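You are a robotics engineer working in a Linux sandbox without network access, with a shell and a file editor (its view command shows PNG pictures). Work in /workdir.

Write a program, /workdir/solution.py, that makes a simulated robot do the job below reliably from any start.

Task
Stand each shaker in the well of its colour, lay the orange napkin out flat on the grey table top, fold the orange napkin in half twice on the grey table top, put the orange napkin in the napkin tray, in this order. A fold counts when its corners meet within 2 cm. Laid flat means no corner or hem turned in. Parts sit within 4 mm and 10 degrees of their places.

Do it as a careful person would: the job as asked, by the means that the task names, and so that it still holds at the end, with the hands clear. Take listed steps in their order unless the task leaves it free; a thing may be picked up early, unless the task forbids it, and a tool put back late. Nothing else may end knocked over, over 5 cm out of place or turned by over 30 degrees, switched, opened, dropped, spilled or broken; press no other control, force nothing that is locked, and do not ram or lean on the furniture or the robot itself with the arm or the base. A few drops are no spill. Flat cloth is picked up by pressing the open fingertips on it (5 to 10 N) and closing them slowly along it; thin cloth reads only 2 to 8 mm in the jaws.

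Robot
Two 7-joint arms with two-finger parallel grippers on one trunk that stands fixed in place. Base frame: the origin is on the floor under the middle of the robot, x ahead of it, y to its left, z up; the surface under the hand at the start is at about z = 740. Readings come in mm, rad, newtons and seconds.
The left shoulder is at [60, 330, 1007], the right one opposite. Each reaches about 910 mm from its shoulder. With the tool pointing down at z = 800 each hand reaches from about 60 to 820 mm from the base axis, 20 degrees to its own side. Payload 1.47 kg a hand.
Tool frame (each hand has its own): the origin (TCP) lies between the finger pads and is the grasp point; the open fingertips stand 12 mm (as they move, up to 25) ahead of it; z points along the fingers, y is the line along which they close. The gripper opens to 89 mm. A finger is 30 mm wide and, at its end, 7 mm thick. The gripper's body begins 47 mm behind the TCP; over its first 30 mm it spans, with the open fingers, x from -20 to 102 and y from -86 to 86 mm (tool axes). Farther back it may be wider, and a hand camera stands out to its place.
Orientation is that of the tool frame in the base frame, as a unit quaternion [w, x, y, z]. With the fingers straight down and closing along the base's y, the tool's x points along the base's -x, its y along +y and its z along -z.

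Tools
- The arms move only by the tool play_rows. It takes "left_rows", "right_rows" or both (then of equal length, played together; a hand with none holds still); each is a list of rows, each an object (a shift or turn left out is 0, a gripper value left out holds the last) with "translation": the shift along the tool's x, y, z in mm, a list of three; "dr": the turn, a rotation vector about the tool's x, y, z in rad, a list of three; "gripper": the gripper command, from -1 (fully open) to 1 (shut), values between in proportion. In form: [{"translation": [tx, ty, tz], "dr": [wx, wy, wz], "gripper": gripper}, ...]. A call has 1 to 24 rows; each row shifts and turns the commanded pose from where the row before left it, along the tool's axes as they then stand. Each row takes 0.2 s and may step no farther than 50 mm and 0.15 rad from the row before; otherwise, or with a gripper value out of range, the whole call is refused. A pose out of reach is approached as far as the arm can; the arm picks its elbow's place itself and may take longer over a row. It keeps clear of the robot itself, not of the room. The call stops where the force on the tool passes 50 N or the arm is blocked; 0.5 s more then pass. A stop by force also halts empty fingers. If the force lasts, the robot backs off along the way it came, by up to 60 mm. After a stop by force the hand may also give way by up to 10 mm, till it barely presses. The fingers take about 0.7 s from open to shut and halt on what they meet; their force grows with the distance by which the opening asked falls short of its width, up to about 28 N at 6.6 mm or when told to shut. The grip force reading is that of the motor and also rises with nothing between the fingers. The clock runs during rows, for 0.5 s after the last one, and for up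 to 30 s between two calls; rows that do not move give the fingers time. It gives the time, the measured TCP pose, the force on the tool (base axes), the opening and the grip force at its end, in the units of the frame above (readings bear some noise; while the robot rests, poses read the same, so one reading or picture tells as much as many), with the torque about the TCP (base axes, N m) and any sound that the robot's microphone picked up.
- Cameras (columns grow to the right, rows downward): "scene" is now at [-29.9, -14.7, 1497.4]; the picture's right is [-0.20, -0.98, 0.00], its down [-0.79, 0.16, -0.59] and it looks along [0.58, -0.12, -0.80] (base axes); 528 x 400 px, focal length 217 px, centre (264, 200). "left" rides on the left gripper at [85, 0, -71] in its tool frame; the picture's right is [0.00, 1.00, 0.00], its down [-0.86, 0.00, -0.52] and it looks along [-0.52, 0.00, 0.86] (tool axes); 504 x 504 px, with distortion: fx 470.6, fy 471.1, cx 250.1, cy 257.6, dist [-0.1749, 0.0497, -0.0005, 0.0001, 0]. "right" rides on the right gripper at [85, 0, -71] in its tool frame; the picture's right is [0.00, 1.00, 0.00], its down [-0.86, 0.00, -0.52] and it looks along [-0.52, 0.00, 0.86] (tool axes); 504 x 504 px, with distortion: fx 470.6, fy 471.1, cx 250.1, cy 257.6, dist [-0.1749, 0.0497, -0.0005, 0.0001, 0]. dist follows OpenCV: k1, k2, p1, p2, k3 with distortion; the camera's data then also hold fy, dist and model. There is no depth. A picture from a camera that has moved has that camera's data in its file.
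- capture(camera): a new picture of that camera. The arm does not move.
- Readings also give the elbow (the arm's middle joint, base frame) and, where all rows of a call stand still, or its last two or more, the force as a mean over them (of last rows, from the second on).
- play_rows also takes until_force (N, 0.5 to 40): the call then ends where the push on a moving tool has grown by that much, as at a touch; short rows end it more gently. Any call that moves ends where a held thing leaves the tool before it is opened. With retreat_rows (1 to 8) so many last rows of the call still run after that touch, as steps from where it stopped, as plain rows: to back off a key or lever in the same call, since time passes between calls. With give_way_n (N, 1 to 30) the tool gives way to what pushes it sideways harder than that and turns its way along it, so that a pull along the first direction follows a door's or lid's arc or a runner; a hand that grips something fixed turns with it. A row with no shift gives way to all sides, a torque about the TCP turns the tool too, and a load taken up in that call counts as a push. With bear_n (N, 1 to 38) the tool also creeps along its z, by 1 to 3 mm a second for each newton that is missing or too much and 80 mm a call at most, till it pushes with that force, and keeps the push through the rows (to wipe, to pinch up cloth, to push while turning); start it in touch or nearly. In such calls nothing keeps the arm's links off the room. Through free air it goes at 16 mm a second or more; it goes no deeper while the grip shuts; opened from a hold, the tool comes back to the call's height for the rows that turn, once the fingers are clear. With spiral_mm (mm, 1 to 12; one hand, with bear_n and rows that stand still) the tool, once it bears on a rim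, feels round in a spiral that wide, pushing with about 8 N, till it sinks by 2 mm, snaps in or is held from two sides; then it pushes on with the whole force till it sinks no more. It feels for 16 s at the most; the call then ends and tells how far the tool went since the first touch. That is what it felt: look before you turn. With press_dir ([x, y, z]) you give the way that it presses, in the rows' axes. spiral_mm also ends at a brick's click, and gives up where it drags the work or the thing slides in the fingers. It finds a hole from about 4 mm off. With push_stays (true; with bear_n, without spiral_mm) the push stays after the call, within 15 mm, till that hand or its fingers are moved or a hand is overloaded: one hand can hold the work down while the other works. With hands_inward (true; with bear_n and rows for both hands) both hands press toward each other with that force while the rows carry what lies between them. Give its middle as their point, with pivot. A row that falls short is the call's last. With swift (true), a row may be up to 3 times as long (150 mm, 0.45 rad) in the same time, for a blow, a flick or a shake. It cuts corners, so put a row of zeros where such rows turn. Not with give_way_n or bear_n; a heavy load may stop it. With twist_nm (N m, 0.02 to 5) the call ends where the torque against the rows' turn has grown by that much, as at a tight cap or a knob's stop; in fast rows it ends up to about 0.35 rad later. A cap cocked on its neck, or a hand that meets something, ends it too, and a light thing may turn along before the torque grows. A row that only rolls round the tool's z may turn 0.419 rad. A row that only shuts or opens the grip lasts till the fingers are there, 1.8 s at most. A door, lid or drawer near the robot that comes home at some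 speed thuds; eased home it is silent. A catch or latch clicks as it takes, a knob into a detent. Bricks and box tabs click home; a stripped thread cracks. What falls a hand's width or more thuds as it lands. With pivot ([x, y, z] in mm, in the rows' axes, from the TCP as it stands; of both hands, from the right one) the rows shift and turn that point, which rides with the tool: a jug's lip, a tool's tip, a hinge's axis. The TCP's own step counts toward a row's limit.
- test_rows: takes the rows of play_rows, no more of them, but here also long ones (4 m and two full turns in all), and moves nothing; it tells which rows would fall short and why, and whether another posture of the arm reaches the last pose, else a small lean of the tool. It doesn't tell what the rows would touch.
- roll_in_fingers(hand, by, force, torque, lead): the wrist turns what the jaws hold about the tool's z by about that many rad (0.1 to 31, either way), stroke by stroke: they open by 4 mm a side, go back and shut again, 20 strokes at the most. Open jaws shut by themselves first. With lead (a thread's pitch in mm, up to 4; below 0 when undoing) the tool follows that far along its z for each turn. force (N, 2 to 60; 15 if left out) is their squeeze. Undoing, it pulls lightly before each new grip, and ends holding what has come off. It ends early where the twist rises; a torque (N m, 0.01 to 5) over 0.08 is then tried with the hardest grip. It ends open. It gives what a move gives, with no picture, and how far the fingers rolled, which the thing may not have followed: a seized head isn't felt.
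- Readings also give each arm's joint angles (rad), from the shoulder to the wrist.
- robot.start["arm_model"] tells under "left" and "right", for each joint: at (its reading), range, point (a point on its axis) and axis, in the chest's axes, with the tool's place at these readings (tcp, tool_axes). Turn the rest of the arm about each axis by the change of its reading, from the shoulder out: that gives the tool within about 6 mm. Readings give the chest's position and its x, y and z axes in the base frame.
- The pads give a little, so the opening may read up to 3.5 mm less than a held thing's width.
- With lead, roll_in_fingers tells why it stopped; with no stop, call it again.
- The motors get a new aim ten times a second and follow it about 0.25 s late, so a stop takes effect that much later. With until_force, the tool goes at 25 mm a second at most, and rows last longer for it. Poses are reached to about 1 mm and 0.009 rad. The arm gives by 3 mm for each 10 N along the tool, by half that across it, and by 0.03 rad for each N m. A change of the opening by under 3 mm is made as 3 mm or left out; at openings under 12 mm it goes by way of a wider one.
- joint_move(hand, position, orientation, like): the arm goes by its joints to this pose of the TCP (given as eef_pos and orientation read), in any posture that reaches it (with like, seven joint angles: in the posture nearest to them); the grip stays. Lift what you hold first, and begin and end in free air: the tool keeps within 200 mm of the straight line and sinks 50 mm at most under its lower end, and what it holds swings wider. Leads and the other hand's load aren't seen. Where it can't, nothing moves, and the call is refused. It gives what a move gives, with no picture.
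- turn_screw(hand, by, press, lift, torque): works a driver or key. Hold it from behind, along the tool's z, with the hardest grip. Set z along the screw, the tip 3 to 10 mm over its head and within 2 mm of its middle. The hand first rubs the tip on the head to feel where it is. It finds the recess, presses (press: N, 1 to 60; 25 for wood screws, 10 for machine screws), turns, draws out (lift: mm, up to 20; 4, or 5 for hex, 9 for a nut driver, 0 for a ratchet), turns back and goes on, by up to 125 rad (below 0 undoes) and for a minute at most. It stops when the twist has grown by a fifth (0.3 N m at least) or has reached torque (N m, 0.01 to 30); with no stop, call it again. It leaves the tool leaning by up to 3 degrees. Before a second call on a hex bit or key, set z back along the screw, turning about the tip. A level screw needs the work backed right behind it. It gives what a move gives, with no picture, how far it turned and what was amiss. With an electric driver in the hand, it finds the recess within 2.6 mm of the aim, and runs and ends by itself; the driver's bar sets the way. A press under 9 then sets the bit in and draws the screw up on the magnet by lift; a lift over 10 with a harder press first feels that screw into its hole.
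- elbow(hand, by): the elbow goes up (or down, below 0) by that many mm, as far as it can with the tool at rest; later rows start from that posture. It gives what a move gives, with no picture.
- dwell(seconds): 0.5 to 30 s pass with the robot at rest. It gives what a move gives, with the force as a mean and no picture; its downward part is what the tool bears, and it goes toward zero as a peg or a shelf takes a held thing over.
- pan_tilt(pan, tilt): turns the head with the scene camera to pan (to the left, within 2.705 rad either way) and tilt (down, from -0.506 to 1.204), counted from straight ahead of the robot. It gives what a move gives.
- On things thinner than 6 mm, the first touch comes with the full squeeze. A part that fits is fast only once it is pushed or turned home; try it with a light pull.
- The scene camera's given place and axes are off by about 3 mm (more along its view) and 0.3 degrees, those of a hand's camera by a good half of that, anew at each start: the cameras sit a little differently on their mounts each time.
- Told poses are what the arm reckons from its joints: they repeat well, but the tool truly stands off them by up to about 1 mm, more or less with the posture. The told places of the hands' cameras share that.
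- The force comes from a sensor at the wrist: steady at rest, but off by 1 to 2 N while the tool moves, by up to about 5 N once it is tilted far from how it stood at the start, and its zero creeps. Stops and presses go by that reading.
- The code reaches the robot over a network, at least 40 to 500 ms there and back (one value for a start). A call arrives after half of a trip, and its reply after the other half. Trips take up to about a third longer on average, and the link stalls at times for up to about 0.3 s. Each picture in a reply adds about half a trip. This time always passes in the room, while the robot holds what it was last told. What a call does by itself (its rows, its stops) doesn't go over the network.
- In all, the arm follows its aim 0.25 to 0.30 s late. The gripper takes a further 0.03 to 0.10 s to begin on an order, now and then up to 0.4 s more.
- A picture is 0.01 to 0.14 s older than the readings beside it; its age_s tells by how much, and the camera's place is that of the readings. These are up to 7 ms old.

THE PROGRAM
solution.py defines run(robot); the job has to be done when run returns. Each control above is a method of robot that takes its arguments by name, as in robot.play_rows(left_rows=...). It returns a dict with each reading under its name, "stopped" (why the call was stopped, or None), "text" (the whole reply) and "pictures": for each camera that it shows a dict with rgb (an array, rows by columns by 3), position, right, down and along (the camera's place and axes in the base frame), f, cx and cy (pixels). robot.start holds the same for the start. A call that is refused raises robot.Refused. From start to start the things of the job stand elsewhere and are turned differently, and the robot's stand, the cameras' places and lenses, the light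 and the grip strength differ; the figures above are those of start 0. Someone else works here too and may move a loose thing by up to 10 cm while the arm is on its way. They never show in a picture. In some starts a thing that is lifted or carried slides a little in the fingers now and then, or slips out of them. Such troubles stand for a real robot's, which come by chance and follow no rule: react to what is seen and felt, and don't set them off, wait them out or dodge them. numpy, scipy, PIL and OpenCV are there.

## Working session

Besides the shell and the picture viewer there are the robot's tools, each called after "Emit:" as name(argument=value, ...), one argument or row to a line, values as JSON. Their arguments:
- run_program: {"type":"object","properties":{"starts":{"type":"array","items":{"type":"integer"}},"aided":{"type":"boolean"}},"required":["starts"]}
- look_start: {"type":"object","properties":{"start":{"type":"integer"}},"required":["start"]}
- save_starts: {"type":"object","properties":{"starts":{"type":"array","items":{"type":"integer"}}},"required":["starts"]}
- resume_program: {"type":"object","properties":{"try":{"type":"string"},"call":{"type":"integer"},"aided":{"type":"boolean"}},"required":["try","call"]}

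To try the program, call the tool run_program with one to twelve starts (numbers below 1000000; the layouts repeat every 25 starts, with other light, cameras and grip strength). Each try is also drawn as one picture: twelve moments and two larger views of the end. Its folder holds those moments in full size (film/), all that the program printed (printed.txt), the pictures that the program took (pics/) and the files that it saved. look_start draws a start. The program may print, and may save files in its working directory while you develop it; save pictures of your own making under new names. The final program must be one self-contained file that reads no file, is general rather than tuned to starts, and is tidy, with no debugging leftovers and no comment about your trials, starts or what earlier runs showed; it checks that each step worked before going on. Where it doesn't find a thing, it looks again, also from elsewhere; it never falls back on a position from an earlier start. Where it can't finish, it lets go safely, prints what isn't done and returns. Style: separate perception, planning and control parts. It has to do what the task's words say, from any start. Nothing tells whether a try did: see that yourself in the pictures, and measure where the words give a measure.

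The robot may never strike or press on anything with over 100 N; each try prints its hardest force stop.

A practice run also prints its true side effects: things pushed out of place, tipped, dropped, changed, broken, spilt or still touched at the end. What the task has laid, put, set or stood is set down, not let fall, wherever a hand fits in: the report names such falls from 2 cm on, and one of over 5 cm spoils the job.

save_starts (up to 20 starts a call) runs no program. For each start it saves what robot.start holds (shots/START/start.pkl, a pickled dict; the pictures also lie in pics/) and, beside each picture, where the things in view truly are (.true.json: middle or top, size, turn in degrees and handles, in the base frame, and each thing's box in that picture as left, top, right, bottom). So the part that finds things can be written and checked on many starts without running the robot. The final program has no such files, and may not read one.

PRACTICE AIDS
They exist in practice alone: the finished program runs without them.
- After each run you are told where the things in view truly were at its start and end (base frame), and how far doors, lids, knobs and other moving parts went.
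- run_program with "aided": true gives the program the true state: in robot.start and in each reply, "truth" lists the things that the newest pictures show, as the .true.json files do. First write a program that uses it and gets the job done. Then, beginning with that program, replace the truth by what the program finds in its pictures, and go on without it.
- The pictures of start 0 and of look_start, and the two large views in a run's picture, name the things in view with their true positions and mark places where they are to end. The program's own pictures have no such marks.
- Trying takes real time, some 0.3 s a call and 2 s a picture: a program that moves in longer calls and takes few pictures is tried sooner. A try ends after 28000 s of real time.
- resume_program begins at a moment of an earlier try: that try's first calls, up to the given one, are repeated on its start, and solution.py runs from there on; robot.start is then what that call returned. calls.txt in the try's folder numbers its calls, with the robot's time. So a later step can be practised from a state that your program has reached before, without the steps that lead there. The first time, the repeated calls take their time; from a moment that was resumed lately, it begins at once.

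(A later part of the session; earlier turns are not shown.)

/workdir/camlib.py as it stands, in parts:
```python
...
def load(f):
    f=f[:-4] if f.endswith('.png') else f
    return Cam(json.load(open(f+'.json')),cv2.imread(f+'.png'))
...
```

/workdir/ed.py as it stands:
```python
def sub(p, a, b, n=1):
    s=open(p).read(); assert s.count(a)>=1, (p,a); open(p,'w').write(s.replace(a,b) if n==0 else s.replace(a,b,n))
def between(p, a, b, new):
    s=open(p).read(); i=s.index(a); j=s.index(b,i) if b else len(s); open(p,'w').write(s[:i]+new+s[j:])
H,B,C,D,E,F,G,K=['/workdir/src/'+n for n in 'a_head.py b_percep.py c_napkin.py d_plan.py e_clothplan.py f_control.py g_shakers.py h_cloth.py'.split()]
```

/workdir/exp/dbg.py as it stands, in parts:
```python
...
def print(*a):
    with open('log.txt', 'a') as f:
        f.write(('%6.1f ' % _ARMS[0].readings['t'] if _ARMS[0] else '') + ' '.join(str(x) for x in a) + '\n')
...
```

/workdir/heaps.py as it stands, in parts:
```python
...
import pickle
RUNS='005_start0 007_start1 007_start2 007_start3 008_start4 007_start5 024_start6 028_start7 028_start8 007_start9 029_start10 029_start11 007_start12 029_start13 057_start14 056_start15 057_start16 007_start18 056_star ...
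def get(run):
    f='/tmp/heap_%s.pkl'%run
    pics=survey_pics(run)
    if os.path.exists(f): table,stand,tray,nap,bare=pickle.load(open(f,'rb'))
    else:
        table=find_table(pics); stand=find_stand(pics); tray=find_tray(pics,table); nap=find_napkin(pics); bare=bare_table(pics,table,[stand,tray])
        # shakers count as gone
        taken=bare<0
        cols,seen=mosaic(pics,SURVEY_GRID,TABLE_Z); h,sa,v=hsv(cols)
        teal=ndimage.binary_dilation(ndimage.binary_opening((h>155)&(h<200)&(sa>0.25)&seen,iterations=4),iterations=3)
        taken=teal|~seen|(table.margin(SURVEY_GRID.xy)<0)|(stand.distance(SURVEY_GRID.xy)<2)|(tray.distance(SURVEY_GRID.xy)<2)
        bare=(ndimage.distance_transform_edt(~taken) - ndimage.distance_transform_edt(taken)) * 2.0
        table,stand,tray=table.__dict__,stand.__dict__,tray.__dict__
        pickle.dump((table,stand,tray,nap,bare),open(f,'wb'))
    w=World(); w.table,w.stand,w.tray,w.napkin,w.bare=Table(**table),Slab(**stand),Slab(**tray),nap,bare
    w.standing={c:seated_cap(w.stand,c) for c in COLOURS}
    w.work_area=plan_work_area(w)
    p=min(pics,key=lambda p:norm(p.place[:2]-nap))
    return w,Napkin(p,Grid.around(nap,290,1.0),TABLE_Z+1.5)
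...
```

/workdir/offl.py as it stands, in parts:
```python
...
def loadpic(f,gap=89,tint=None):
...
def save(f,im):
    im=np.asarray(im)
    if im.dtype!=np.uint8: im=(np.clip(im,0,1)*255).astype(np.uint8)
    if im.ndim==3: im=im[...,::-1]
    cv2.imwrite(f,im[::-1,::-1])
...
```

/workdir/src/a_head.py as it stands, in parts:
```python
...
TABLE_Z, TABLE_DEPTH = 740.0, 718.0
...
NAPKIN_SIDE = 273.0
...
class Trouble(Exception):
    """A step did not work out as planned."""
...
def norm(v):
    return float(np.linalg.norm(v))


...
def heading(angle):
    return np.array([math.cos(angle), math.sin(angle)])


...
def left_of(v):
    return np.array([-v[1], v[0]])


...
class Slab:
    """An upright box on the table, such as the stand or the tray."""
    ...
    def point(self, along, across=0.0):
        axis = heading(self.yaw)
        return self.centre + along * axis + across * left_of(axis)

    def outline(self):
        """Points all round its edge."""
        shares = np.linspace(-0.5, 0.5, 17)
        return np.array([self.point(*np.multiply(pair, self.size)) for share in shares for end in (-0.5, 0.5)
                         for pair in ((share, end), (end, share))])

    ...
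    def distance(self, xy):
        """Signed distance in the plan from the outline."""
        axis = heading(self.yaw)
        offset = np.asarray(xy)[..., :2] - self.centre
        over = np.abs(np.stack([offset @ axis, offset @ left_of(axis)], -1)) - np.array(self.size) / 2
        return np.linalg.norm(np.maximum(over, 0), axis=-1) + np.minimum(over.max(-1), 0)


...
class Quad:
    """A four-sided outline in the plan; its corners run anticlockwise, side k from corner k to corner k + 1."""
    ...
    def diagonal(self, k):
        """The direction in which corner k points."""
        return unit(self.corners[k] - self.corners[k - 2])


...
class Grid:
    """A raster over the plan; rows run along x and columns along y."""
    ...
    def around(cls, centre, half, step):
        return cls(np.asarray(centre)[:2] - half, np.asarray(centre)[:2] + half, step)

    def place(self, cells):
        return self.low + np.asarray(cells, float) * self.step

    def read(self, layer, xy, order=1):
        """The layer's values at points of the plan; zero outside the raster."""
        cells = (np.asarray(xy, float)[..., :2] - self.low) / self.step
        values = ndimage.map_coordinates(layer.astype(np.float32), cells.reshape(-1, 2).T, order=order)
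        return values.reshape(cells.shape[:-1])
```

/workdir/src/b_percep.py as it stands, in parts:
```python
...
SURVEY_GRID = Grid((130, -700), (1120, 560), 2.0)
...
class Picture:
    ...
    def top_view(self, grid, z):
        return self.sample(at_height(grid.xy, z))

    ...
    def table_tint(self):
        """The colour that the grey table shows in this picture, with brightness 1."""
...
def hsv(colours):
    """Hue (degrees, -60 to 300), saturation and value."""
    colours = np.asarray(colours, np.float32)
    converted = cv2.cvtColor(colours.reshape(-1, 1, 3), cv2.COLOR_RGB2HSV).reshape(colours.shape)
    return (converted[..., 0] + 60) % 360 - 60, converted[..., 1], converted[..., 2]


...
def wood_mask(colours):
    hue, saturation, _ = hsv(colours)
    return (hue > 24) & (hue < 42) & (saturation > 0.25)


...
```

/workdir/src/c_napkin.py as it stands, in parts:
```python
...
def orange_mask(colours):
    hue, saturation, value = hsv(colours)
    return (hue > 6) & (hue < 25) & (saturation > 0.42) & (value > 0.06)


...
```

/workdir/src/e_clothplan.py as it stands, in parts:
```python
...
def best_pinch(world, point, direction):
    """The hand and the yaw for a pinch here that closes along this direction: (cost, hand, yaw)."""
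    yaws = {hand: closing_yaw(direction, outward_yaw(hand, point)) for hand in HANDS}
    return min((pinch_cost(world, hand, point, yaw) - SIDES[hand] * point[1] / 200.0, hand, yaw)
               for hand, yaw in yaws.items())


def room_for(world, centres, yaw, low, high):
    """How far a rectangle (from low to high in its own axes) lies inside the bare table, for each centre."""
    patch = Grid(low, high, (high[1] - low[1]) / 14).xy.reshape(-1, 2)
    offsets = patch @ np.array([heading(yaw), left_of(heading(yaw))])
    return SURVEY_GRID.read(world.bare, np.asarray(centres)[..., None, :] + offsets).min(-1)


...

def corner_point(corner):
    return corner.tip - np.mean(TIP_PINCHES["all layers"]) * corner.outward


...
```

```bash
cd /workdir; cat offl.py | head -60; sed -n 1,110p src/b_percep.py; grep -n "Trying again" runs/057_*/log.txt | cut -c1-150
```

```text
import json, glob, cv2, numpy as np, os, time
for _f in sorted(glob.glob('/workdir/src/[a-y]_*.py')): exec(compile(open(_f).read(), _f, 'exec'))
np.set_printoptions(suppress=True, precision=1, linewidth=250, legacy='1.25')
def loadpic(f,gap=89,tint=None):
    f=f[:-4] if f.endswith('.png') else f
    d=json.load(open(f+'.json')); d['rgb']=cv2.imread(f+'.png')[...,::-1]
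    tool=None
    if 'scene' not in f:
        C=np.array([[0,1,0],[-0.856,0,-0.517],[-0.517,0,0.856]]); A=np.array([d['right'],d['down'],d['along']])
        R=A.T@C; tool=(np.array(d['position'])-R@CAMERA_IN_TOOL,R)
    p=Picture(d,tool,gap)
    p.rgb/= (p.table_tint() if tint is None else tint).astype(np.float32)
    return p
def truth(s):
    T={}
    for c in ('scene','left','right'):
        for th in json.load(open(f'/workdir/shots/{s%25}/pics/000_{c}.true.json'))['things']:
            T[th['name']+('_top' if 'top' in th else '')]=th
    return T
NAMES=dict(zip(COLOURS,['paprika shaker','garlic shaker','parsley shaker','pepper shaker','sea salt shaker']))
def save(f,im):
    im=np.asarray(im)
    if im.dtype!=np.uint8: im=(np.clip(im,0,1)*255).astype(np.uint8)
    if im.ndim==3: im=im[...,::-1]
    cv2.imwrite(f,im[::-1,::-1])
def draw_napkin(n, label=''):
    im=(np.clip(n.colours,0,1)*255).astype(np.uint8)[::-1,::-1,::-1].copy()
    def px(p):
        c=(np.array(p[:2])-n.grid.low)/n.grid.step
        return int(round((n.grid.shape[1]-1-c[1]))),int(round((n.grid.shape[0]-1-c[0])))
    for p in n.outline[::4]: cv2.circle(im,px(p),0,(255,255,0),-1)
    for c in n.corners:
        cv2.line(im,px(c.tip+4*c.outward),px(c.tip+15*c.outward),(0,255,0) if c.quality>.4 else (0,0,255),1)
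        cv2.putText(im,'%d'%(c.quality*100),px(c.tip+22*c.outward+[0,8]),0,0.4,(0,0,0),1)
    r0, c0 = np.array(px(n.outline.max(0) + 45))[::-1].clip(0); r1, c1 = np.array(px(n.outline.min(0) - 45))[::-1]
    im = im[r0:r1, c0:c1].copy()
    cv2.putText(im, label, (2, 12), 0, 0.45, (255, 0, 0), 1)
    return im
def survey_pics(run):
    fs=sorted(glob.glob(f'/workdir/runs/{run}/pics/*_left.png')+glob.glob(f'/workdir/runs/{run}/pics/*_right.png'))
    fs=[f for f in fs if not os.path.basename(f).startswith('000')]
    return [loadpic(f) for f in fs[:4]]
# ======================================================================================================
# Perception
# ======================================================================================================

SURVEY_GRID = Grid((130, -700), (1120, 560), 2.0)
HUE_BANDS = {"red": (-20, 10), "yellow": (40, 62), "green": (80, 150), "blue": (198, 240)}
PAINT = {"red": (0.62, 0.20, 0.17), "yellow": (0.76, 0.62, 0.20), "green": (0.27, 0.45, 0.23),
         "black": (0.20, 0.20, 0.20), "blue": (0.21, 0.36, 0.58), "wood": (0.62, 0.43, 0.25)}


class Picture:
    """A camera's picture with its geometry; a hand's own fingers are masked."""

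    def __init__(self, data, tool=None, gap=FULL_GAP):
        self.rgb = np.asarray(data["rgb"], np.float32) / 255.0
        self.place = np.array(data["position"], float)
        self.axes = np.array([data["right"], data["down"], data["along"]], float)
        self.focal = np.array([data["f"], data.get("fy", data["f"])], float)
        self.centre = np.array([data["cx"], data["cy"]], float)
        self.lens = np.array(data.get("dist", np.zeros(5)), float)
        self.clear = np.ones(self.rgb.shape[:2], np.uint8)
        if tool is not None:
            self._mask_fingers(*tool, gap)

    def _mask_fingers(self, position, frame, gap):
        for low, high in gripper_boxes(gap)[:6]:
            corners = np.array(np.meshgrid(*zip(low - 1.0, high + 1.0))).reshape(3, -1).T
            pixels = self.project(position + corners @ frame.T)
            cv2.fillConvexPoly(self.clear, cv2.convexHull(pixels.astype(np.int32)), 0)

    def project(self, points):
        local = (np.asarray(points, float) - self.place) @ self.axes.T
        x, y = np.moveaxis(np.clip(local[..., :2] / np.maximum(local[..., 2:], 1.0), -3, 3), -1, 0)
        k1, k2, p1, p2, k3 = self.lens
        r2 = x * x + y * y
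        gain = 1 + r2 * (k1 + r2 * (k2 + r2 * k3))
        bent = np.stack([x * gain + 2 * p1 * x * y + p2 * (r2 + 2 * x * x),
                         y * gain + p1 * (r2 + 2 * y * y) + 2 * p2 * x * y], -1)
        return bent * self.focal + self.centre

    def sample(self, points):
        """The colours at an array of points (rows by columns by 3), and where they are in view."""
        pixels = self.project(points).astype(np.float32)
        colours = cv2.remap(self.rgb, pixels, None, cv2.INTER_LINEAR, borderMode=cv2.BORDER_REPLICATE)
        return colours, cv2.remap(self.clear, pixels, None, cv2.INTER_NEAREST) > 0

    def top_view(self, grid, z):
        return self.sample(at_height(grid.xy, z))

    def slide(self, point, z):
        """The point at height z on the same line of sight."""
        ray = np.asarray(point) - self.place
        return self.place + ray * ((z - self.place[2]) / ray[..., 2:])

    def seen_from(self, origin, axes):
        """The same picture, with its geometry given in another frame; axes holds that frame's axes as rows."""
        other = copy.copy(self)
        other.place, other.axes = axes @ (self.place - origin), self.axes @ axes.T
        return other

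    def table_tint(self):
        """The colour that the grey table shows in this picture, with brightness 1."""
        colours, seen = self.top_view(Grid((340, -380), (900, 340), 8.0), TABLE_Z)
        colours = colours[seen]
        _, saturation, value = hsv(colours)
        tint = np.median(colours[(saturation < 0.33) & (value > 0.2) & (value < 0.97)], axis=0)
        return tint / tint.mean()


def hsv(colours):
    """Hue (degrees, -60 to 300), saturation and value."""
    colours = np.asarray(colours, np.float32)
    converted = cv2.cvtColor(colours.reshape(-1, 1, 3), cv2.COLOR_RGB2HSV).reshape(colours.shape)
    return (converted[..., 0] + 60) % 360 - 60, converted[..., 1], converted[..., 2]


def paint_mask(colours, name):
    hue, saturation, value = hsv(colours)
    low, high = HUE_BANDS[name]
    return (hue > low) & (hue < high) & (saturation > 0.3) & (value > 0.08)


def wood_mask(colours):
    hue, saturation, _ = hsv(colours)
    return (hue > 24) & (hue < 42) & (saturation > 0.25)


def mosaic(pictures, grid, z):
    """A top view from several pictures; each cell comes from the camera most nearly above it."""
    colours = np.zeros(grid.shape + (3,), np.float32)
    best = np.full(grid.shape, np.inf)
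    for picture in pictures:
        view, seen = picture.top_view(grid, z)
        slant = np.linalg.norm(grid.xy - picture.place[:2], axis=-1) / (picture.place[2] - z)
        better = seen & (slant < best)
        colours[better], best[better] = view[better], slant[better]
    return colours, np.isfinite(best)


def peak_offset(score, row, column):
    """The offset of a peak from its cell, by a parabola along each axis."""
    if not (0 < row < score.shape[0] - 1 and 0 < column < score.shape[1] - 1):
        return np.zeros(2)
    before = np.array([score[row - 1, column], score[row, column - 1]])
    after = np.array([score[row + 1, column], score[row, column + 1]])
    return 0.5 * (after - before) / np.maximum(2 * score[row, column] - before - after, 1e-6)


# ---- shakers -----------------------------------------------------------------------------------------

runs/057_start10/log.txt:35: 233.2 Trying again: the napkin has been moved
runs/057_start10/log.txt:42: 269.3 Trying again: the napkin has been moved
runs/057_start10/log.txt:51: 302.9 Trying again: a corner of the napkin is out of reach
runs/057_start10/log.txt:101: 493.6 Trying again: the napkin has been moved
runs/057_start12/log.txt:98: 475.6 Trying again: the napkin has slipped from the left hand
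runs/057_start13/log.txt:34: 228.0 Trying again: the napkin has been moved
runs/057_start13/log.txt:41: 250.7 Trying again: the napkin has been moved
runs/057_start13/log.txt:49: 274.7 Trying again: the napkin has been moved
runs/057_start13/log.txt:72: 353.4 Trying again: the napkin has been moved
runs/057_start13/log.txt:79: 391.1 Trying again: the napkin has been moved
runs/057_start13/log.txt:86: 428.9 Trying again: the napkin has been moved
runs/057_start13/log.txt:109: 509.5 Trying again: the napkin has been moved
runs/057_start13/log.txt:116: 550.8 Trying again: the napkin has been moved
runs/057_start13/log.txt:126: 592.2 Trying again: the napkin has been moved
runs/057_start13/log.txt:149: 669.2 Trying again: the napkin has been moved
runs/057_start13/log.txt:156: 707.4 Trying again: the napkin has been moved
runs/057_start13/log.txt:163: 728.2 Trying again: the napkin has been moved
runs/057_start14/log.txt:34: 216.8 Trying again: the napkin has been moved
runs/057_start14/log.txt:39: 221.9 Trying again: a corner of the napkin is out of reach
runs/057_start14/log.txt:44: 226.3 Trying again: a corner of the napkin is out of reach
runs/057_start14/log.txt:67: 302.4 Trying again: the napkin has been moved
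runs/057_start14/log.txt:74: 334.5 Trying again: a corner of the napkin is out of reach
runs/057_start14/log.txt:82: 349.1 Trying again: a corner of the napkin is out of reach
runs/057_start14/log.txt:105: 427.9 Trying again: the napkin has been moved
runs/057_start14/log.txt:112: 448.1 Trying again: the napkin has been moved
runs/057_start14/log.txt:119: 464.3 Trying again: a corner of the napkin is out of reach
runs/057_start16/log.txt:7:  53.9 Trying again: the red shaker is not in the fingers
runs/057_start16/log.txt:38: 289.6 Trying again: the napkin has been moved
runs/057_start21/log.txt:8:  58.5 Trying again: the blue shaker has left the fingers
runs/057_start21/log.txt:39: 272.4 Trying again: the napkin has been moved
runs/057_start21/log.txt:46: 300.8 Trying again: the napkin has been moved
runs/057_start22/log.txt:6:  23.1 Trying again: the red shaker is not where it stood
runs/057_start22/log.txt:117: 540.6 Trying again: the napkin has been moved
runs/057_start22/log.txt:124: 560.7 Trying again: the napkin has been moved
runs/057_start22/log.txt:151: 651.3 Trying again: the napkin has been moved
runs/057_start22/log.txt:160: 706.0 Trying again: the napkin has been moved
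runs/057_start9/log.txt:51: 338.2 Trying again: the napkin has been moved
runs/057_start9/log.txt:58: 363.7 Trying again: the napkin has been moved
runs/057_start9/log.txt:63: 371.2 Trying again: a corner of the napkin is out of reach
runs/057_start9/log.txt:86: 461.3 Trying again: the napkin has been moved
runs/057_start9/log.txt:91: 490.4 Trying again: the napkin has been moved
runs/057_start9/log.txt:96: 519.6 Trying again: the napkin has been moved
runs/057_start9/log.txt:119: 617.1 Trying again: the napkin has been moved
runs/057_start9/log.txt:124: 648.3 Trying again: the napkin has been moved
runs/057_start9/log.txt:129: 659.9 Trying again: the napkin has been moved
```

```bash
cd /workdir; sed -n 52,64p runs/057_start9/log.txt | cut -c1-220; grep -n capture runs/057_start9/calls.txt | awk '{print}' | sed -n 45,62p | cut -c1-120; ls runs/057_start9/pics/*.png | sed -n 45,66p
```

```text
 338.2 > let_go call 153 []
 345.8    n0345.png area 0.974  len [276.6 275.6 261.  263.4] gaps [4.3 9.2 8.  9. ] rag 7.0 rum 3 mid [385.7 -42.4] [([300, -215], 0.95), ([473, 126], 0.95), ([232, 38], 0.3)]
 345.8    TRUTH  [[472, 123, 748], [232, 35, 752], [298, -217, 741], [550, -125, 741]] 0.97 752.0 sides [256, 261, 268, 260] diag 382 356
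 345.8 > smooth_corner call 157 []
 358.4    rub ('r', (16.0, 70.0), array([ 311.2, -187.1,  759.8]), 70.3, array([-1. ,  0.2,  6.3]))
 359.8 > smooth_corner call 163 []
 363.7 Trying again: the napkin has been moved
 363.7 > let_go call 165 []
 371.2    n0371.png area 0.971  len [275.6 270.2 262.  266.4] gaps [2.8 8.4 7.6 9.9] rag 10.9 rum 23 mid [380.  -54.2] [([295, -230], 1.0), ([467, 113], 0.88), ([225, 26], 0.35)]
 371.2    TRUTH  [[466, 110, 747], [226, 22, 752], [294, -233, 741], [544, -134, 741]] 0.97 752.0 sides [256, 264, 269, 256] diag 384 354
 371.2 > smooth_corner call 169 []
 371.2 Trying again: a corner of the napkin is out of reach
 371.2 > let_go call 169 []
232:232 486.6 s capture
235:235 491.1 s capture
246:246 515.9 s capture
249:249 520.4 s capture
253:253 527.5 s capture
257:257 535.5 s capture
265:265 549.7 s capture
282:282 599.6 s capture
285:285 603.5 s capture
292:292 617.9 s capture
303:303 644.6 s capture
306:306 649.1 s capture
310:310 656.2 s capture
313:313 660.7 s capture
317:317 667.8 s capture
321:321 676.3 s capture
335:335 711.1 s capture
338:338 715.4 s capture
runs/057_start9/pics/253_right.png
runs/057_start9/pics/256_right.png
runs/057_start9/pics/264_right.png
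runs/057_start9/pics/276_right.png
runs/057_start9/pics/279_right.png
runs/057_start9/pics/291_right.png
runs/057_start9/pics/294_right.png
runs/057_start9/pics/298_right.png
runs/057_start9/pics/303_left.png
runs/057_start9/pics/311_right.png
runs/057_start9/pics/330_right.png
runs/057_start9/pics/333_right.png
runs/057_start9/pics/340_right.png
runs/057_start9/pics/352_right.png
runs/057_start9/pics/355_right.png
runs/057_start9/pics/359_right.png
runs/057_start9/pics/363_right.png
runs/057_start9/pics/367_right.png
runs/057_start9/pics/371_left.png
runs/057_start9/pics/386_right.png
runs/057_start9/pics/389_right.png
runs/057_start9/pics/404_right.png
```

```bash
cd /workdir; cat > t21.py <<'E'
from offl import *
import sys
rows=[]
for run,k in (('057_start9',-3),('057_start10',-1),('057_start21',-1),('057_start16',-1),('057_start22',-4),('057_start12',-4)):
    fs=[f for f in sorted(glob.glob(f'runs/{run}/pics/*.png')) if 'scene' not in f]
    tint=loadpic(fs[3]); d=json.load(open(fs[3][:-4]+'.json'))
    fs=[f for f in fs if json.load(open(f[:-4]+'.json'))['position'][2]>1200]
    f=fs[k]; hand=f.split('_')[-1]
    first=[g for g in fs if g.endswith(hand) and '000' not in g][0]
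    raw=loadpic(first,tint=np.ones(3)); p=loadpic(f,tint=raw.table_tint())
    g=Grid.around(p.place[:2]+[50,0],200,1.0)
    c,seen=p.top_view(g,742)
    h,s,v=hsv(c); m=orange_mask(c)
    core=ndimage.binary_erosion(m,iterations=8); w=ndimage.binary_erosion(wood_mask(c)&~m,iterations=2)
    print(run,f[-14:],'napkin h',np.percentile(h[core],[1,50,99]),'s',np.percentile(s[core]*100,[1,50,99]),'v',np.percentile(v[core]*100,[1,50,99]),'| wood',(np.percentile(h[w],[1,50,99]),np.percentile(s[w]*100,[1,50,99])) if w.any() else None)
    o=c.copy(); o[m&~ndimage.binary_erosion(m)]=(0,1,1)
    hh=cv2.applyColorMap(np.clip((h-5)*8,0,255).astype(np.uint8),cv2.COLORMAP_JET)[...,::-1]/255.*(s>0.3)[...,None]
    rows.append(np.vstack([o,hh])[:, :])
save('m0.png',np.vstack([np.hstack(rows[:3])[::-1,::-1],np.hstack(rows[3:])[::-1,::-1]])[::-1,::-1])
E
python3 t21.py
```

```text
057_start9 /367_right.png napkin h [18.3 19.9 21.2] s [69.9 73.4 76.6] v [56.8 68.  75.3] | wood (array([25.6, 28.4, 38.6]), array([34.7, 46.2, 65.1]))
057_start10 /417_right.png napkin h [17.7 20.  20.6] s [64.6 73.5 80. ] v [49.9 71.2 76. ] | wood (array([26.1, 31.3, 34.5]), array([31.1, 42.1, 63.7]))
057_start21 /270_right.png napkin h [19.2 20.  20.6] s [69.5 72.3 73.7] v [70.6 77.4 83.9] | wood (array([26.5, 31. , 36.2]), array([29.7, 40.7, 63.6]))
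057_start16 /271_right.png napkin h [18.7 19.7 20.3] s [70.9 73.2 74.7] v [54.7 62.3 66.4] | wood (array([26.2, 31.2, 33.1]), array([32.5, 42.1, 59.8]))
057_start22 /424_right.png napkin h [19.  19.7 20.3] s [73.  74.8 76.5] v [49.9 55.2 60.8] | wood (array([26.9, 29.2, 31.1]), array([34. , 40.9, 58.5]))
057_start12 /383_right.png napkin h [14.7 19.2 20.3] s [51.3 72.8 86.4] v [27.9 68.9 86.2] | wood (array([26.7, 28.8, 30.6]), array([31.3, 36.6, 55.9]))
```

View /workdir/m0.png

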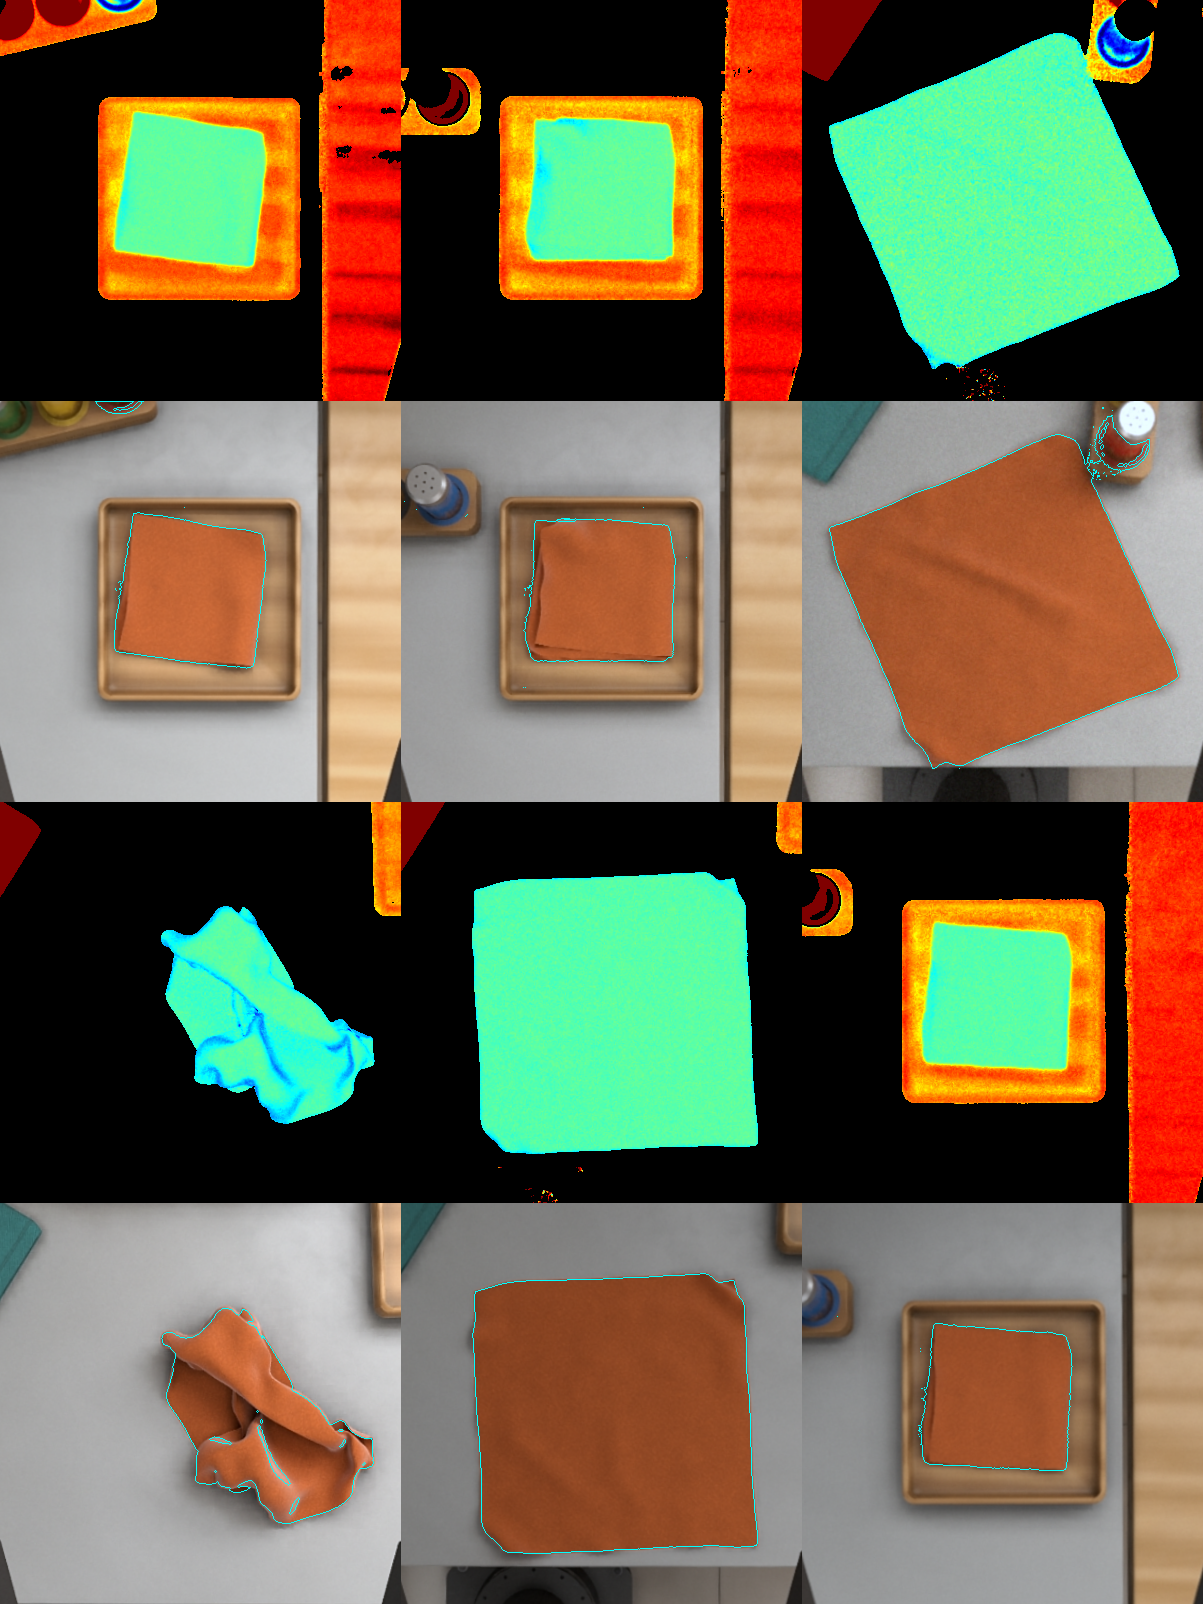

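```bash
cd /workdir; cat > t22.py <<'E'
from heaps import *
ims=[]
for run in RUNS:
    w,n=get(run); s=int(run.split('start')[1]); a=w.work_area
    q=Quad(np.array([a.point(*p) for p in 136.5*np.array([(-1,1),(-1,-1),(1,-1),(1,1)])]))
    costs=[]
    for k in range(4):
        o=q.diagonal(k); c=best_pinch(w,q.corners[k]-22*o,o); costs.append(round(c[0],1))
    print(s,a.centre,round(a.yaw,2),'stand',w.stand.centre,round(w.stand.yaw,2),'tray',w.tray.centre,'heap',n.centre,costs)
    g=SURVEY_GRID; im=np.dstack([(w.bare>0)*160+40]*3).astype(np.uint8)
    P=lambda p: tuple(int(v) for v in ((np.array(p)-g.low)/2)[::-1])
    cv2.polylines(im,[np.array([P(c) for c in q.corners])],True,(0,0,255),2)
    cv2.polylines(im,[np.array([P(c) for c in n.outline[::5]])],True,(0,128,255),1)
    im=im[20:380,60:600][::-1,::-1].copy(); im=cv2.resize(im,None,fx=.55,fy=.55,interpolation=cv2.INTER_AREA); cv2.putText(im,str(s),(5,20),0,.7,(255,0,0),2); ims.append(im)
while len(ims)%5: ims.append(ims[0]*0)
cv2.imwrite('m0.png',np.vstack([np.hstack(ims[i:i+5]) for i in range(0,len(ims),5)]))
E
python3 t22.py
```

```text
0 [ 546. -132.] 0.17 stand [792. -62.] 5.45 tray [ 588. -364.] heap [ 347.3 -368.7] [inf, -1.0, -0.8, inf]
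1 [450. -92.] 0.0 stand [818. -12.] 1.83 tray [ 597.8 -344.2] heap [ 393.2 -373.4] [0.2, -0.3, inf, -0.1]
2 [450. -92.] 0.0 stand [674. -98.] 4.69 tray [ 591. -365.] heap [ 357.4 -344.1] [0.2, -0.3, -0.9, -0.1]
3 [ 458. -108.] 0.0 stand [ 684. -106.] 4.71 tray [ 604.7 -368.7] heap [ 373.1 -333.9] [0.1, -0.5, 0.4, -0.0]
4 [ 450. -116.] 0.0 stand [770.5 -33.2] 3.82 tray [ 591. -369.] heap [ 351.9 -366.3] [0.0, -0.6, inf, -0.0]
5 [ 458. -108.] 0.0 stand [ 727.4 -101.5] 5.03 tray [ 589. -368.] heap [ 386.9 -343.5] [0.1, -0.5, 0.4, -0.0]
6 [ 490. -108.] 0.0 stand [760.  -2.] 4.87 tray [ 592. -367.] heap [ 391.1 -370.3] [0.1, -0.5, 0.9, -0.0]
7 [450. -92.] 0.0 stand [787.9 -46.3] 4.35 tray [ 611.6 -336.8] heap [ 355.  -354.1] [0.2, -0.3, inf, -0.1]
8 [ 482. -108.] 0.0 stand [ 733.5 -108. ] 4.74 tray [ 639. -366.] heap [ 430.2 -316.2] [0.1, -0.5, 1.3, -0.0]
9 [346.  12.] 0.0 stand [ 649.7 -191.9] 6.18 tray [ 629.4 -358. ] heap [ 393.1 -364. ] [inf, inf, -0.5, 6.9]
10 [ 466. -108.] 0.0 stand [ 686. -104.] 4.71 tray [ 587. -368.] heap [ 379.9 -362.6] [0.1, -0.5, 0.4, -0.0]
11 [ 466. -108.] 0.0 stand [686.5 -94. ] 4.69 tray [ 589. -368.] heap [ 365.8 -379.4] [0.1, -0.5, 0.4, -0.0]
12 [ 402. -220.] 0.17 stand [ 674. -204.] 4.74 tray [ 610. -460.] heap [ 371.3 -402.6] [-0.6, -1.7, -1.1, 0.2]
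13 [450. -92.] 0.0 stand [ 666. -106.] 4.71 tray [ 589. -367.] heap [ 333.3 -326. ] [0.2, -0.3, -0.9, -0.1]
14 [ 482. -116.] 0.0 stand [ 792.5 -182.6] 1.41 tray [ 589. -371.] heap [ 354.1 -382. ] [0.0, -0.6, inf, 0.0]
15 [ 386. -284.] 0.0 stand [800. -26.] 4.92 tray [ 698.  -352.8] heap [ 364.3 -368.8] [-0.8, -1.9, -1.6, -0.2]
16 [ 466. -108.] 0.0 stand [688. -76.] 4.71 tray [ 588. -369.] heap [ 339.2 -325.3] [0.1, -0.5, 0.0, -0.0]
18 [490.  92.] 0.0 stand [880. 114.] 0.79 tray [ 688. -169.] heap [ 471.6 -136.5] [-0.4, 0.1, 0.9, -0.9]
19 [ 474. -108.] 0.0 stand [ 748. -106.] 4.29 tray [ 589. -371.] heap [ 370.2 -344.7] [0.1, -0.5, -0.5, -0.0]
20 [ 466. -108.] 0.0 stand [ 697.5 -108. ] 4.74 tray [ 591. -367.] heap [ 381.5 -334.6] [0.1, -0.5, 0.8, -0.0]
21 [ 490. -108.] 0.0 stand [ 770.4 -183.2] 1.78 tray [ 588. -369.] heap [ 366.4 -331.2] [0.1, -0.5, 0.0, -0.0]
22 [ 482. -164.] 0.0 stand [ 736. -156.] 4.71 tray [ 676.9 -422.1] heap [ 408.4 -388.2] [-0.2, -1.0, inf, 0.2]
23 [482.  44.] 0.0 stand [864.2 116.3] 5.68 tray [ 711.4 -217.9] heap [ 472.1 -202.5] [0.0, 0.4, 1.5, -0.7]
```

View /workdir/m0.png

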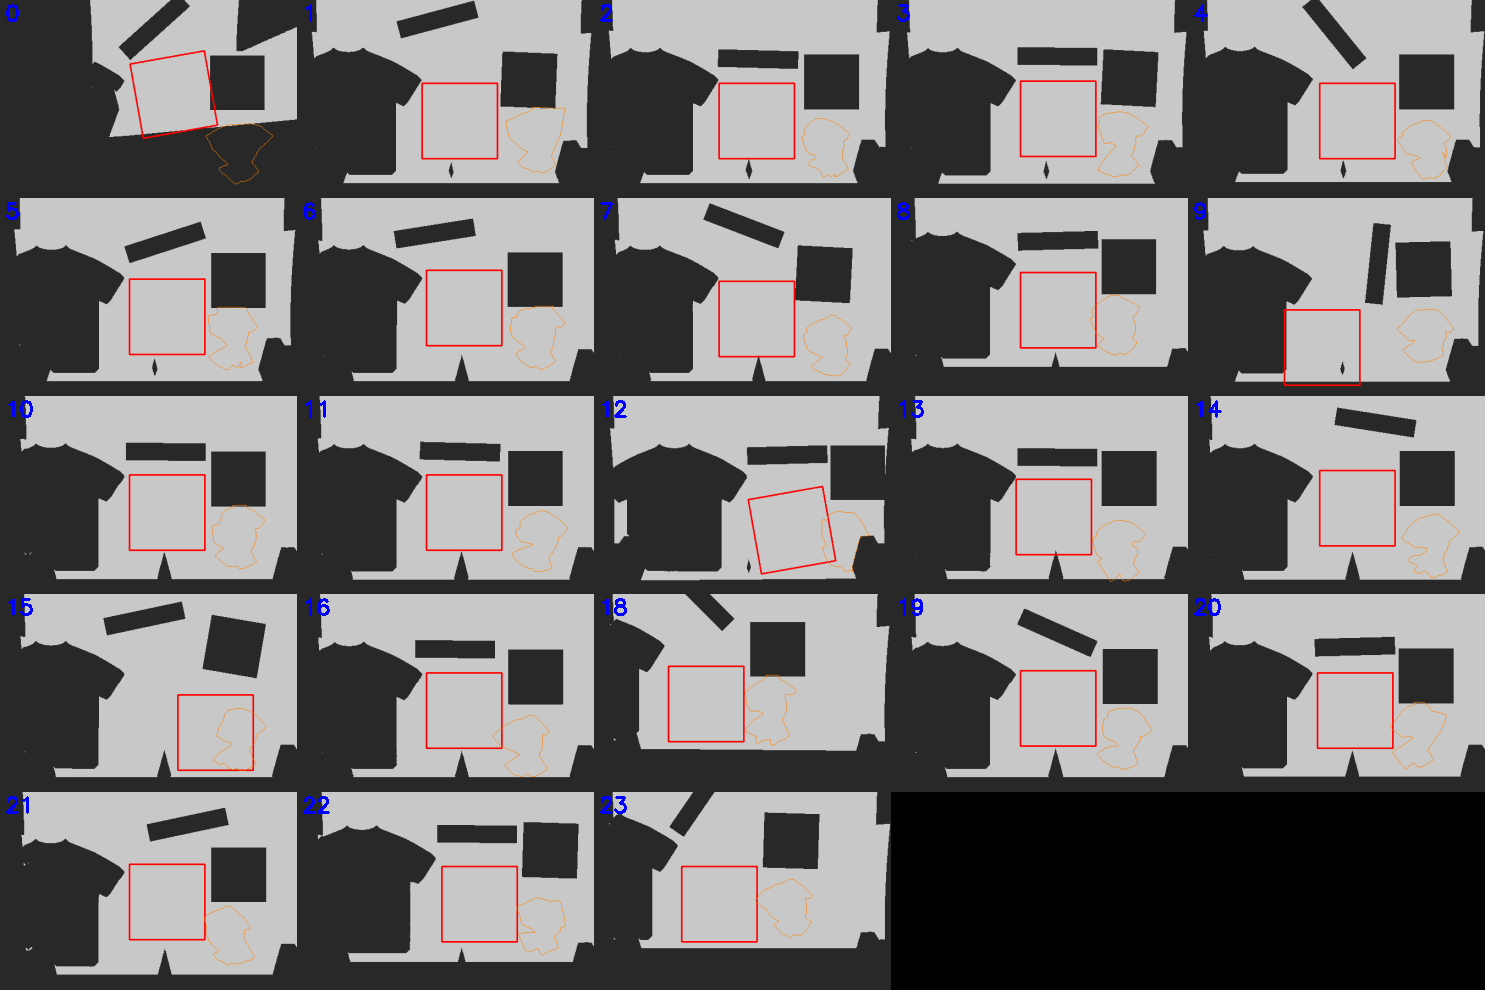

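```bash
cd /workdir; rm /tmp/heap_*.pkl; python3 - <<'E'
from ed import *
sub('heaps.py',"taken=teal|~seen|","taken=teal|ndimage.binary_opening(~seen,iterations=12)|")
sub('heaps.py',"005_start0 ","056_start19 ")
sub('heaps.py',"056_start19 056_start20","056_start20")
between(E,"def room_for(","def corner_point(",'''def square_of(area):
    return Quad(np.array([area.point(*NAPKIN_SIDE / 2 * np.array(signs)) for signs in ((-1, 1), (-1, -1), (1, -1), (1, 1))]))


def corner_pinch(world, quad, k):
    """The cost, the hand and the yaw for work on a corner of the flat napkin."""
    return best_pinch(world, quad.corners[k] - 21.0 * quad.diagonal(k), quad.diagonal(k))


def plan_work_area(world):
    """The bare place within easy reach of both hands on which the napkin is spread."""
    centres = Grid((330, -300), (600, 300), 8.0).xy.reshape(-1, 2)
    patch = Grid.around((0, 0), NAPKIN_SIDE / 2, NAPKIN_SIDE / 14).xy.reshape(-1, 2)
    options = []
    for yaw in np.radians(np.arange(-30, 31, 10)):
        points = centres[:, None] + patch @ np.array([heading(yaw), left_of(heading(yaw))])
        room = SURVEY_GRID.read(world.bare, points).min(-1)
        landing = points + 50.0 * heading(yaw)      # the hem first meets the table this far beyond
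        elbow_room = np.min([world.stand.distance(landing), world.tray.distance(landing) + 10.0, world.tray.distance(points) - 10.0], (0, 2))
        costs = np.linalg.norm(centres - (410, 0), axis=1) / 12 + 20 * abs(yaw) - np.minimum(room, 36.0) - np.minimum(elbow_room, 45.0) / 3
        options += [(cost, Slab(centre, float(yaw), (NAPKIN_SIDE, NAPKIN_SIDE), TABLE_Z)) for cost, centre in zip(costs[room > -15.0], centres[room > -15.0])]
    if not options:
        raise Trouble("there is no room on the table to spread the napkin")
    options = sorted(options, key=lambda option: option[0])[:40]
    return min(options, key=lambda option: option[0] + sum(min(corner_pinch(world, square_of(option[1]), k)[0], 12.0) for k in range(4)))[1]


''')
E
time python3 t22.py
```

```text
19 [ 426. -100.] 0.0 stand [ 748. -106.] 4.29 tray [ 589. -371.] heap [ 370.2 -344.7] [0.1, -0.4, -0.9, -0.1]
1 [386. -76.] 0.0 stand [818. -12.] 1.83 tray [ 597.8 -344.2] heap [ 393.2 -373.4] [0.3, -0.1, -0.8, -0.2]
2 [394. -92.] 0.0 stand [674. -98.] 4.69 tray [ 591. -365.] heap [ 357.4 -344.1] [0.2, -0.2, -0.9, -0.1]
3 [394. -92.] 0.0 stand [ 684. -106.] 4.71 tray [ 604.7 -368.7] heap [ 373.1 -333.9] [0.2, -0.2, -0.9, -0.1]
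4 [394. -84.] 0.0 stand [770.5 -33.2] 3.82 tray [ 591. -369.] heap [ 351.9 -366.3] [0.2, -0.2, -0.9, -0.2]
5 [394. -92.] 0.0 stand [ 727.4 -101.5] 5.03 tray [ 589. -368.] heap [ 386.9 -343.5] [0.2, -0.2, -0.9, -0.1]
6 [ 418. -100.] 0.0 stand [760.  -2.] 4.87 tray [ 592. -367.] heap [ 391.1 -370.3] [0.1, -0.4, -0.9, -0.1]
7 [378. -60.] 0.0 stand [787.9 -46.3] 4.35 tray [ 611.6 -336.8] heap [ 355.  -354.1] [0.4, 0.1, -0.8, -0.3]
8 [442. -84.] 0.0 stand [ 733.5 -108. ] 4.74 tray [ 639. -366.] heap [ 430.2 -316.2] [0.2, -0.3, -0.9, -0.2]
9 [402. -36.] 0.35 stand [ 649.7 -191.9] 6.18 tray [ 629.4 -358. ] heap [ 393.1 -364. ] [0.2, -0.5, -0.3, -0.1]
10 [418. -92.] 0.0 stand [ 686. -104.] 4.71 tray [ 587. -368.] heap [ 379.9 -362.6] [0.2, -0.3, -0.9, -0.1]
11 [418. -92.] 0.0 stand [686.5 -94. ] 4.69 tray [ 589. -368.] heap [ 365.8 -379.4] [0.2, -0.3, -0.9, -0.1]
12 [ 386. -180.] 0.0 stand [ 674. -204.] 4.74 tray [ 610. -460.] heap [ 371.3 -402.6] [-0.3, -1.1, -1.2, 0.3]
13 [418. -92.] 0.0 stand [ 666. -106.] 4.71 tray [ 589. -367.] heap [ 333.3 -326. ] [0.2, -0.3, -0.9, -0.1]
14 [ 418. -100.] 0.0 stand [ 792.5 -182.6] 1.41 tray [ 589. -371.] heap [ 354.1 -382. ] [0.1, -0.4, -0.9, -0.1]
15 [442. -92.] -0.35 stand [800. -26.] 4.92 tray [ 698.  -352.8] heap [ 364.3 -368.8] [0.3, 0.1, -1.2, 0.3]
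16 [ 418. -100.] 0.0 stand [688. -76.] 4.71 tray [ 588. -369.] heap [ 339.2 -325.3] [0.1, -0.4, -0.9, -0.1]
18 [498. 108.] 0.0 stand [880. 114.] 0.79 tray [ 688. -169.] heap [ 471.6 -136.5] [-0.5, 0.1, -0.0, -1.0]
20 [418. -92.] 0.0 stand [ 697.5 -108. ] 4.74 tray [ 591. -367.] heap [ 381.5 -334.6] [0.2, -0.3, -0.9, -0.1]
21 [ 418. -100.] 0.0 stand [ 770.4 -183.2] 1.78 tray [ 588. -369.] heap [ 366.4 -331.2] [0.1, -0.4, -0.9, -0.1]
22 [ 442. -140.] 0.0 stand [ 736. -156.] 4.71 tray [ 676.9 -422.1] heap [ 408.4 -388.2] [-0.1, -0.8, -1.1, 0.1]
23 [490.  60.] 0.0 stand [864.2 116.3] 5.68 tray [ 711.4 -217.9] heap [ 472.1 -202.5] [-0.1, 0.3, -0.2, -0.8]
real	1m43.227s
user	1m39.512s
sys	0m6.693s
```

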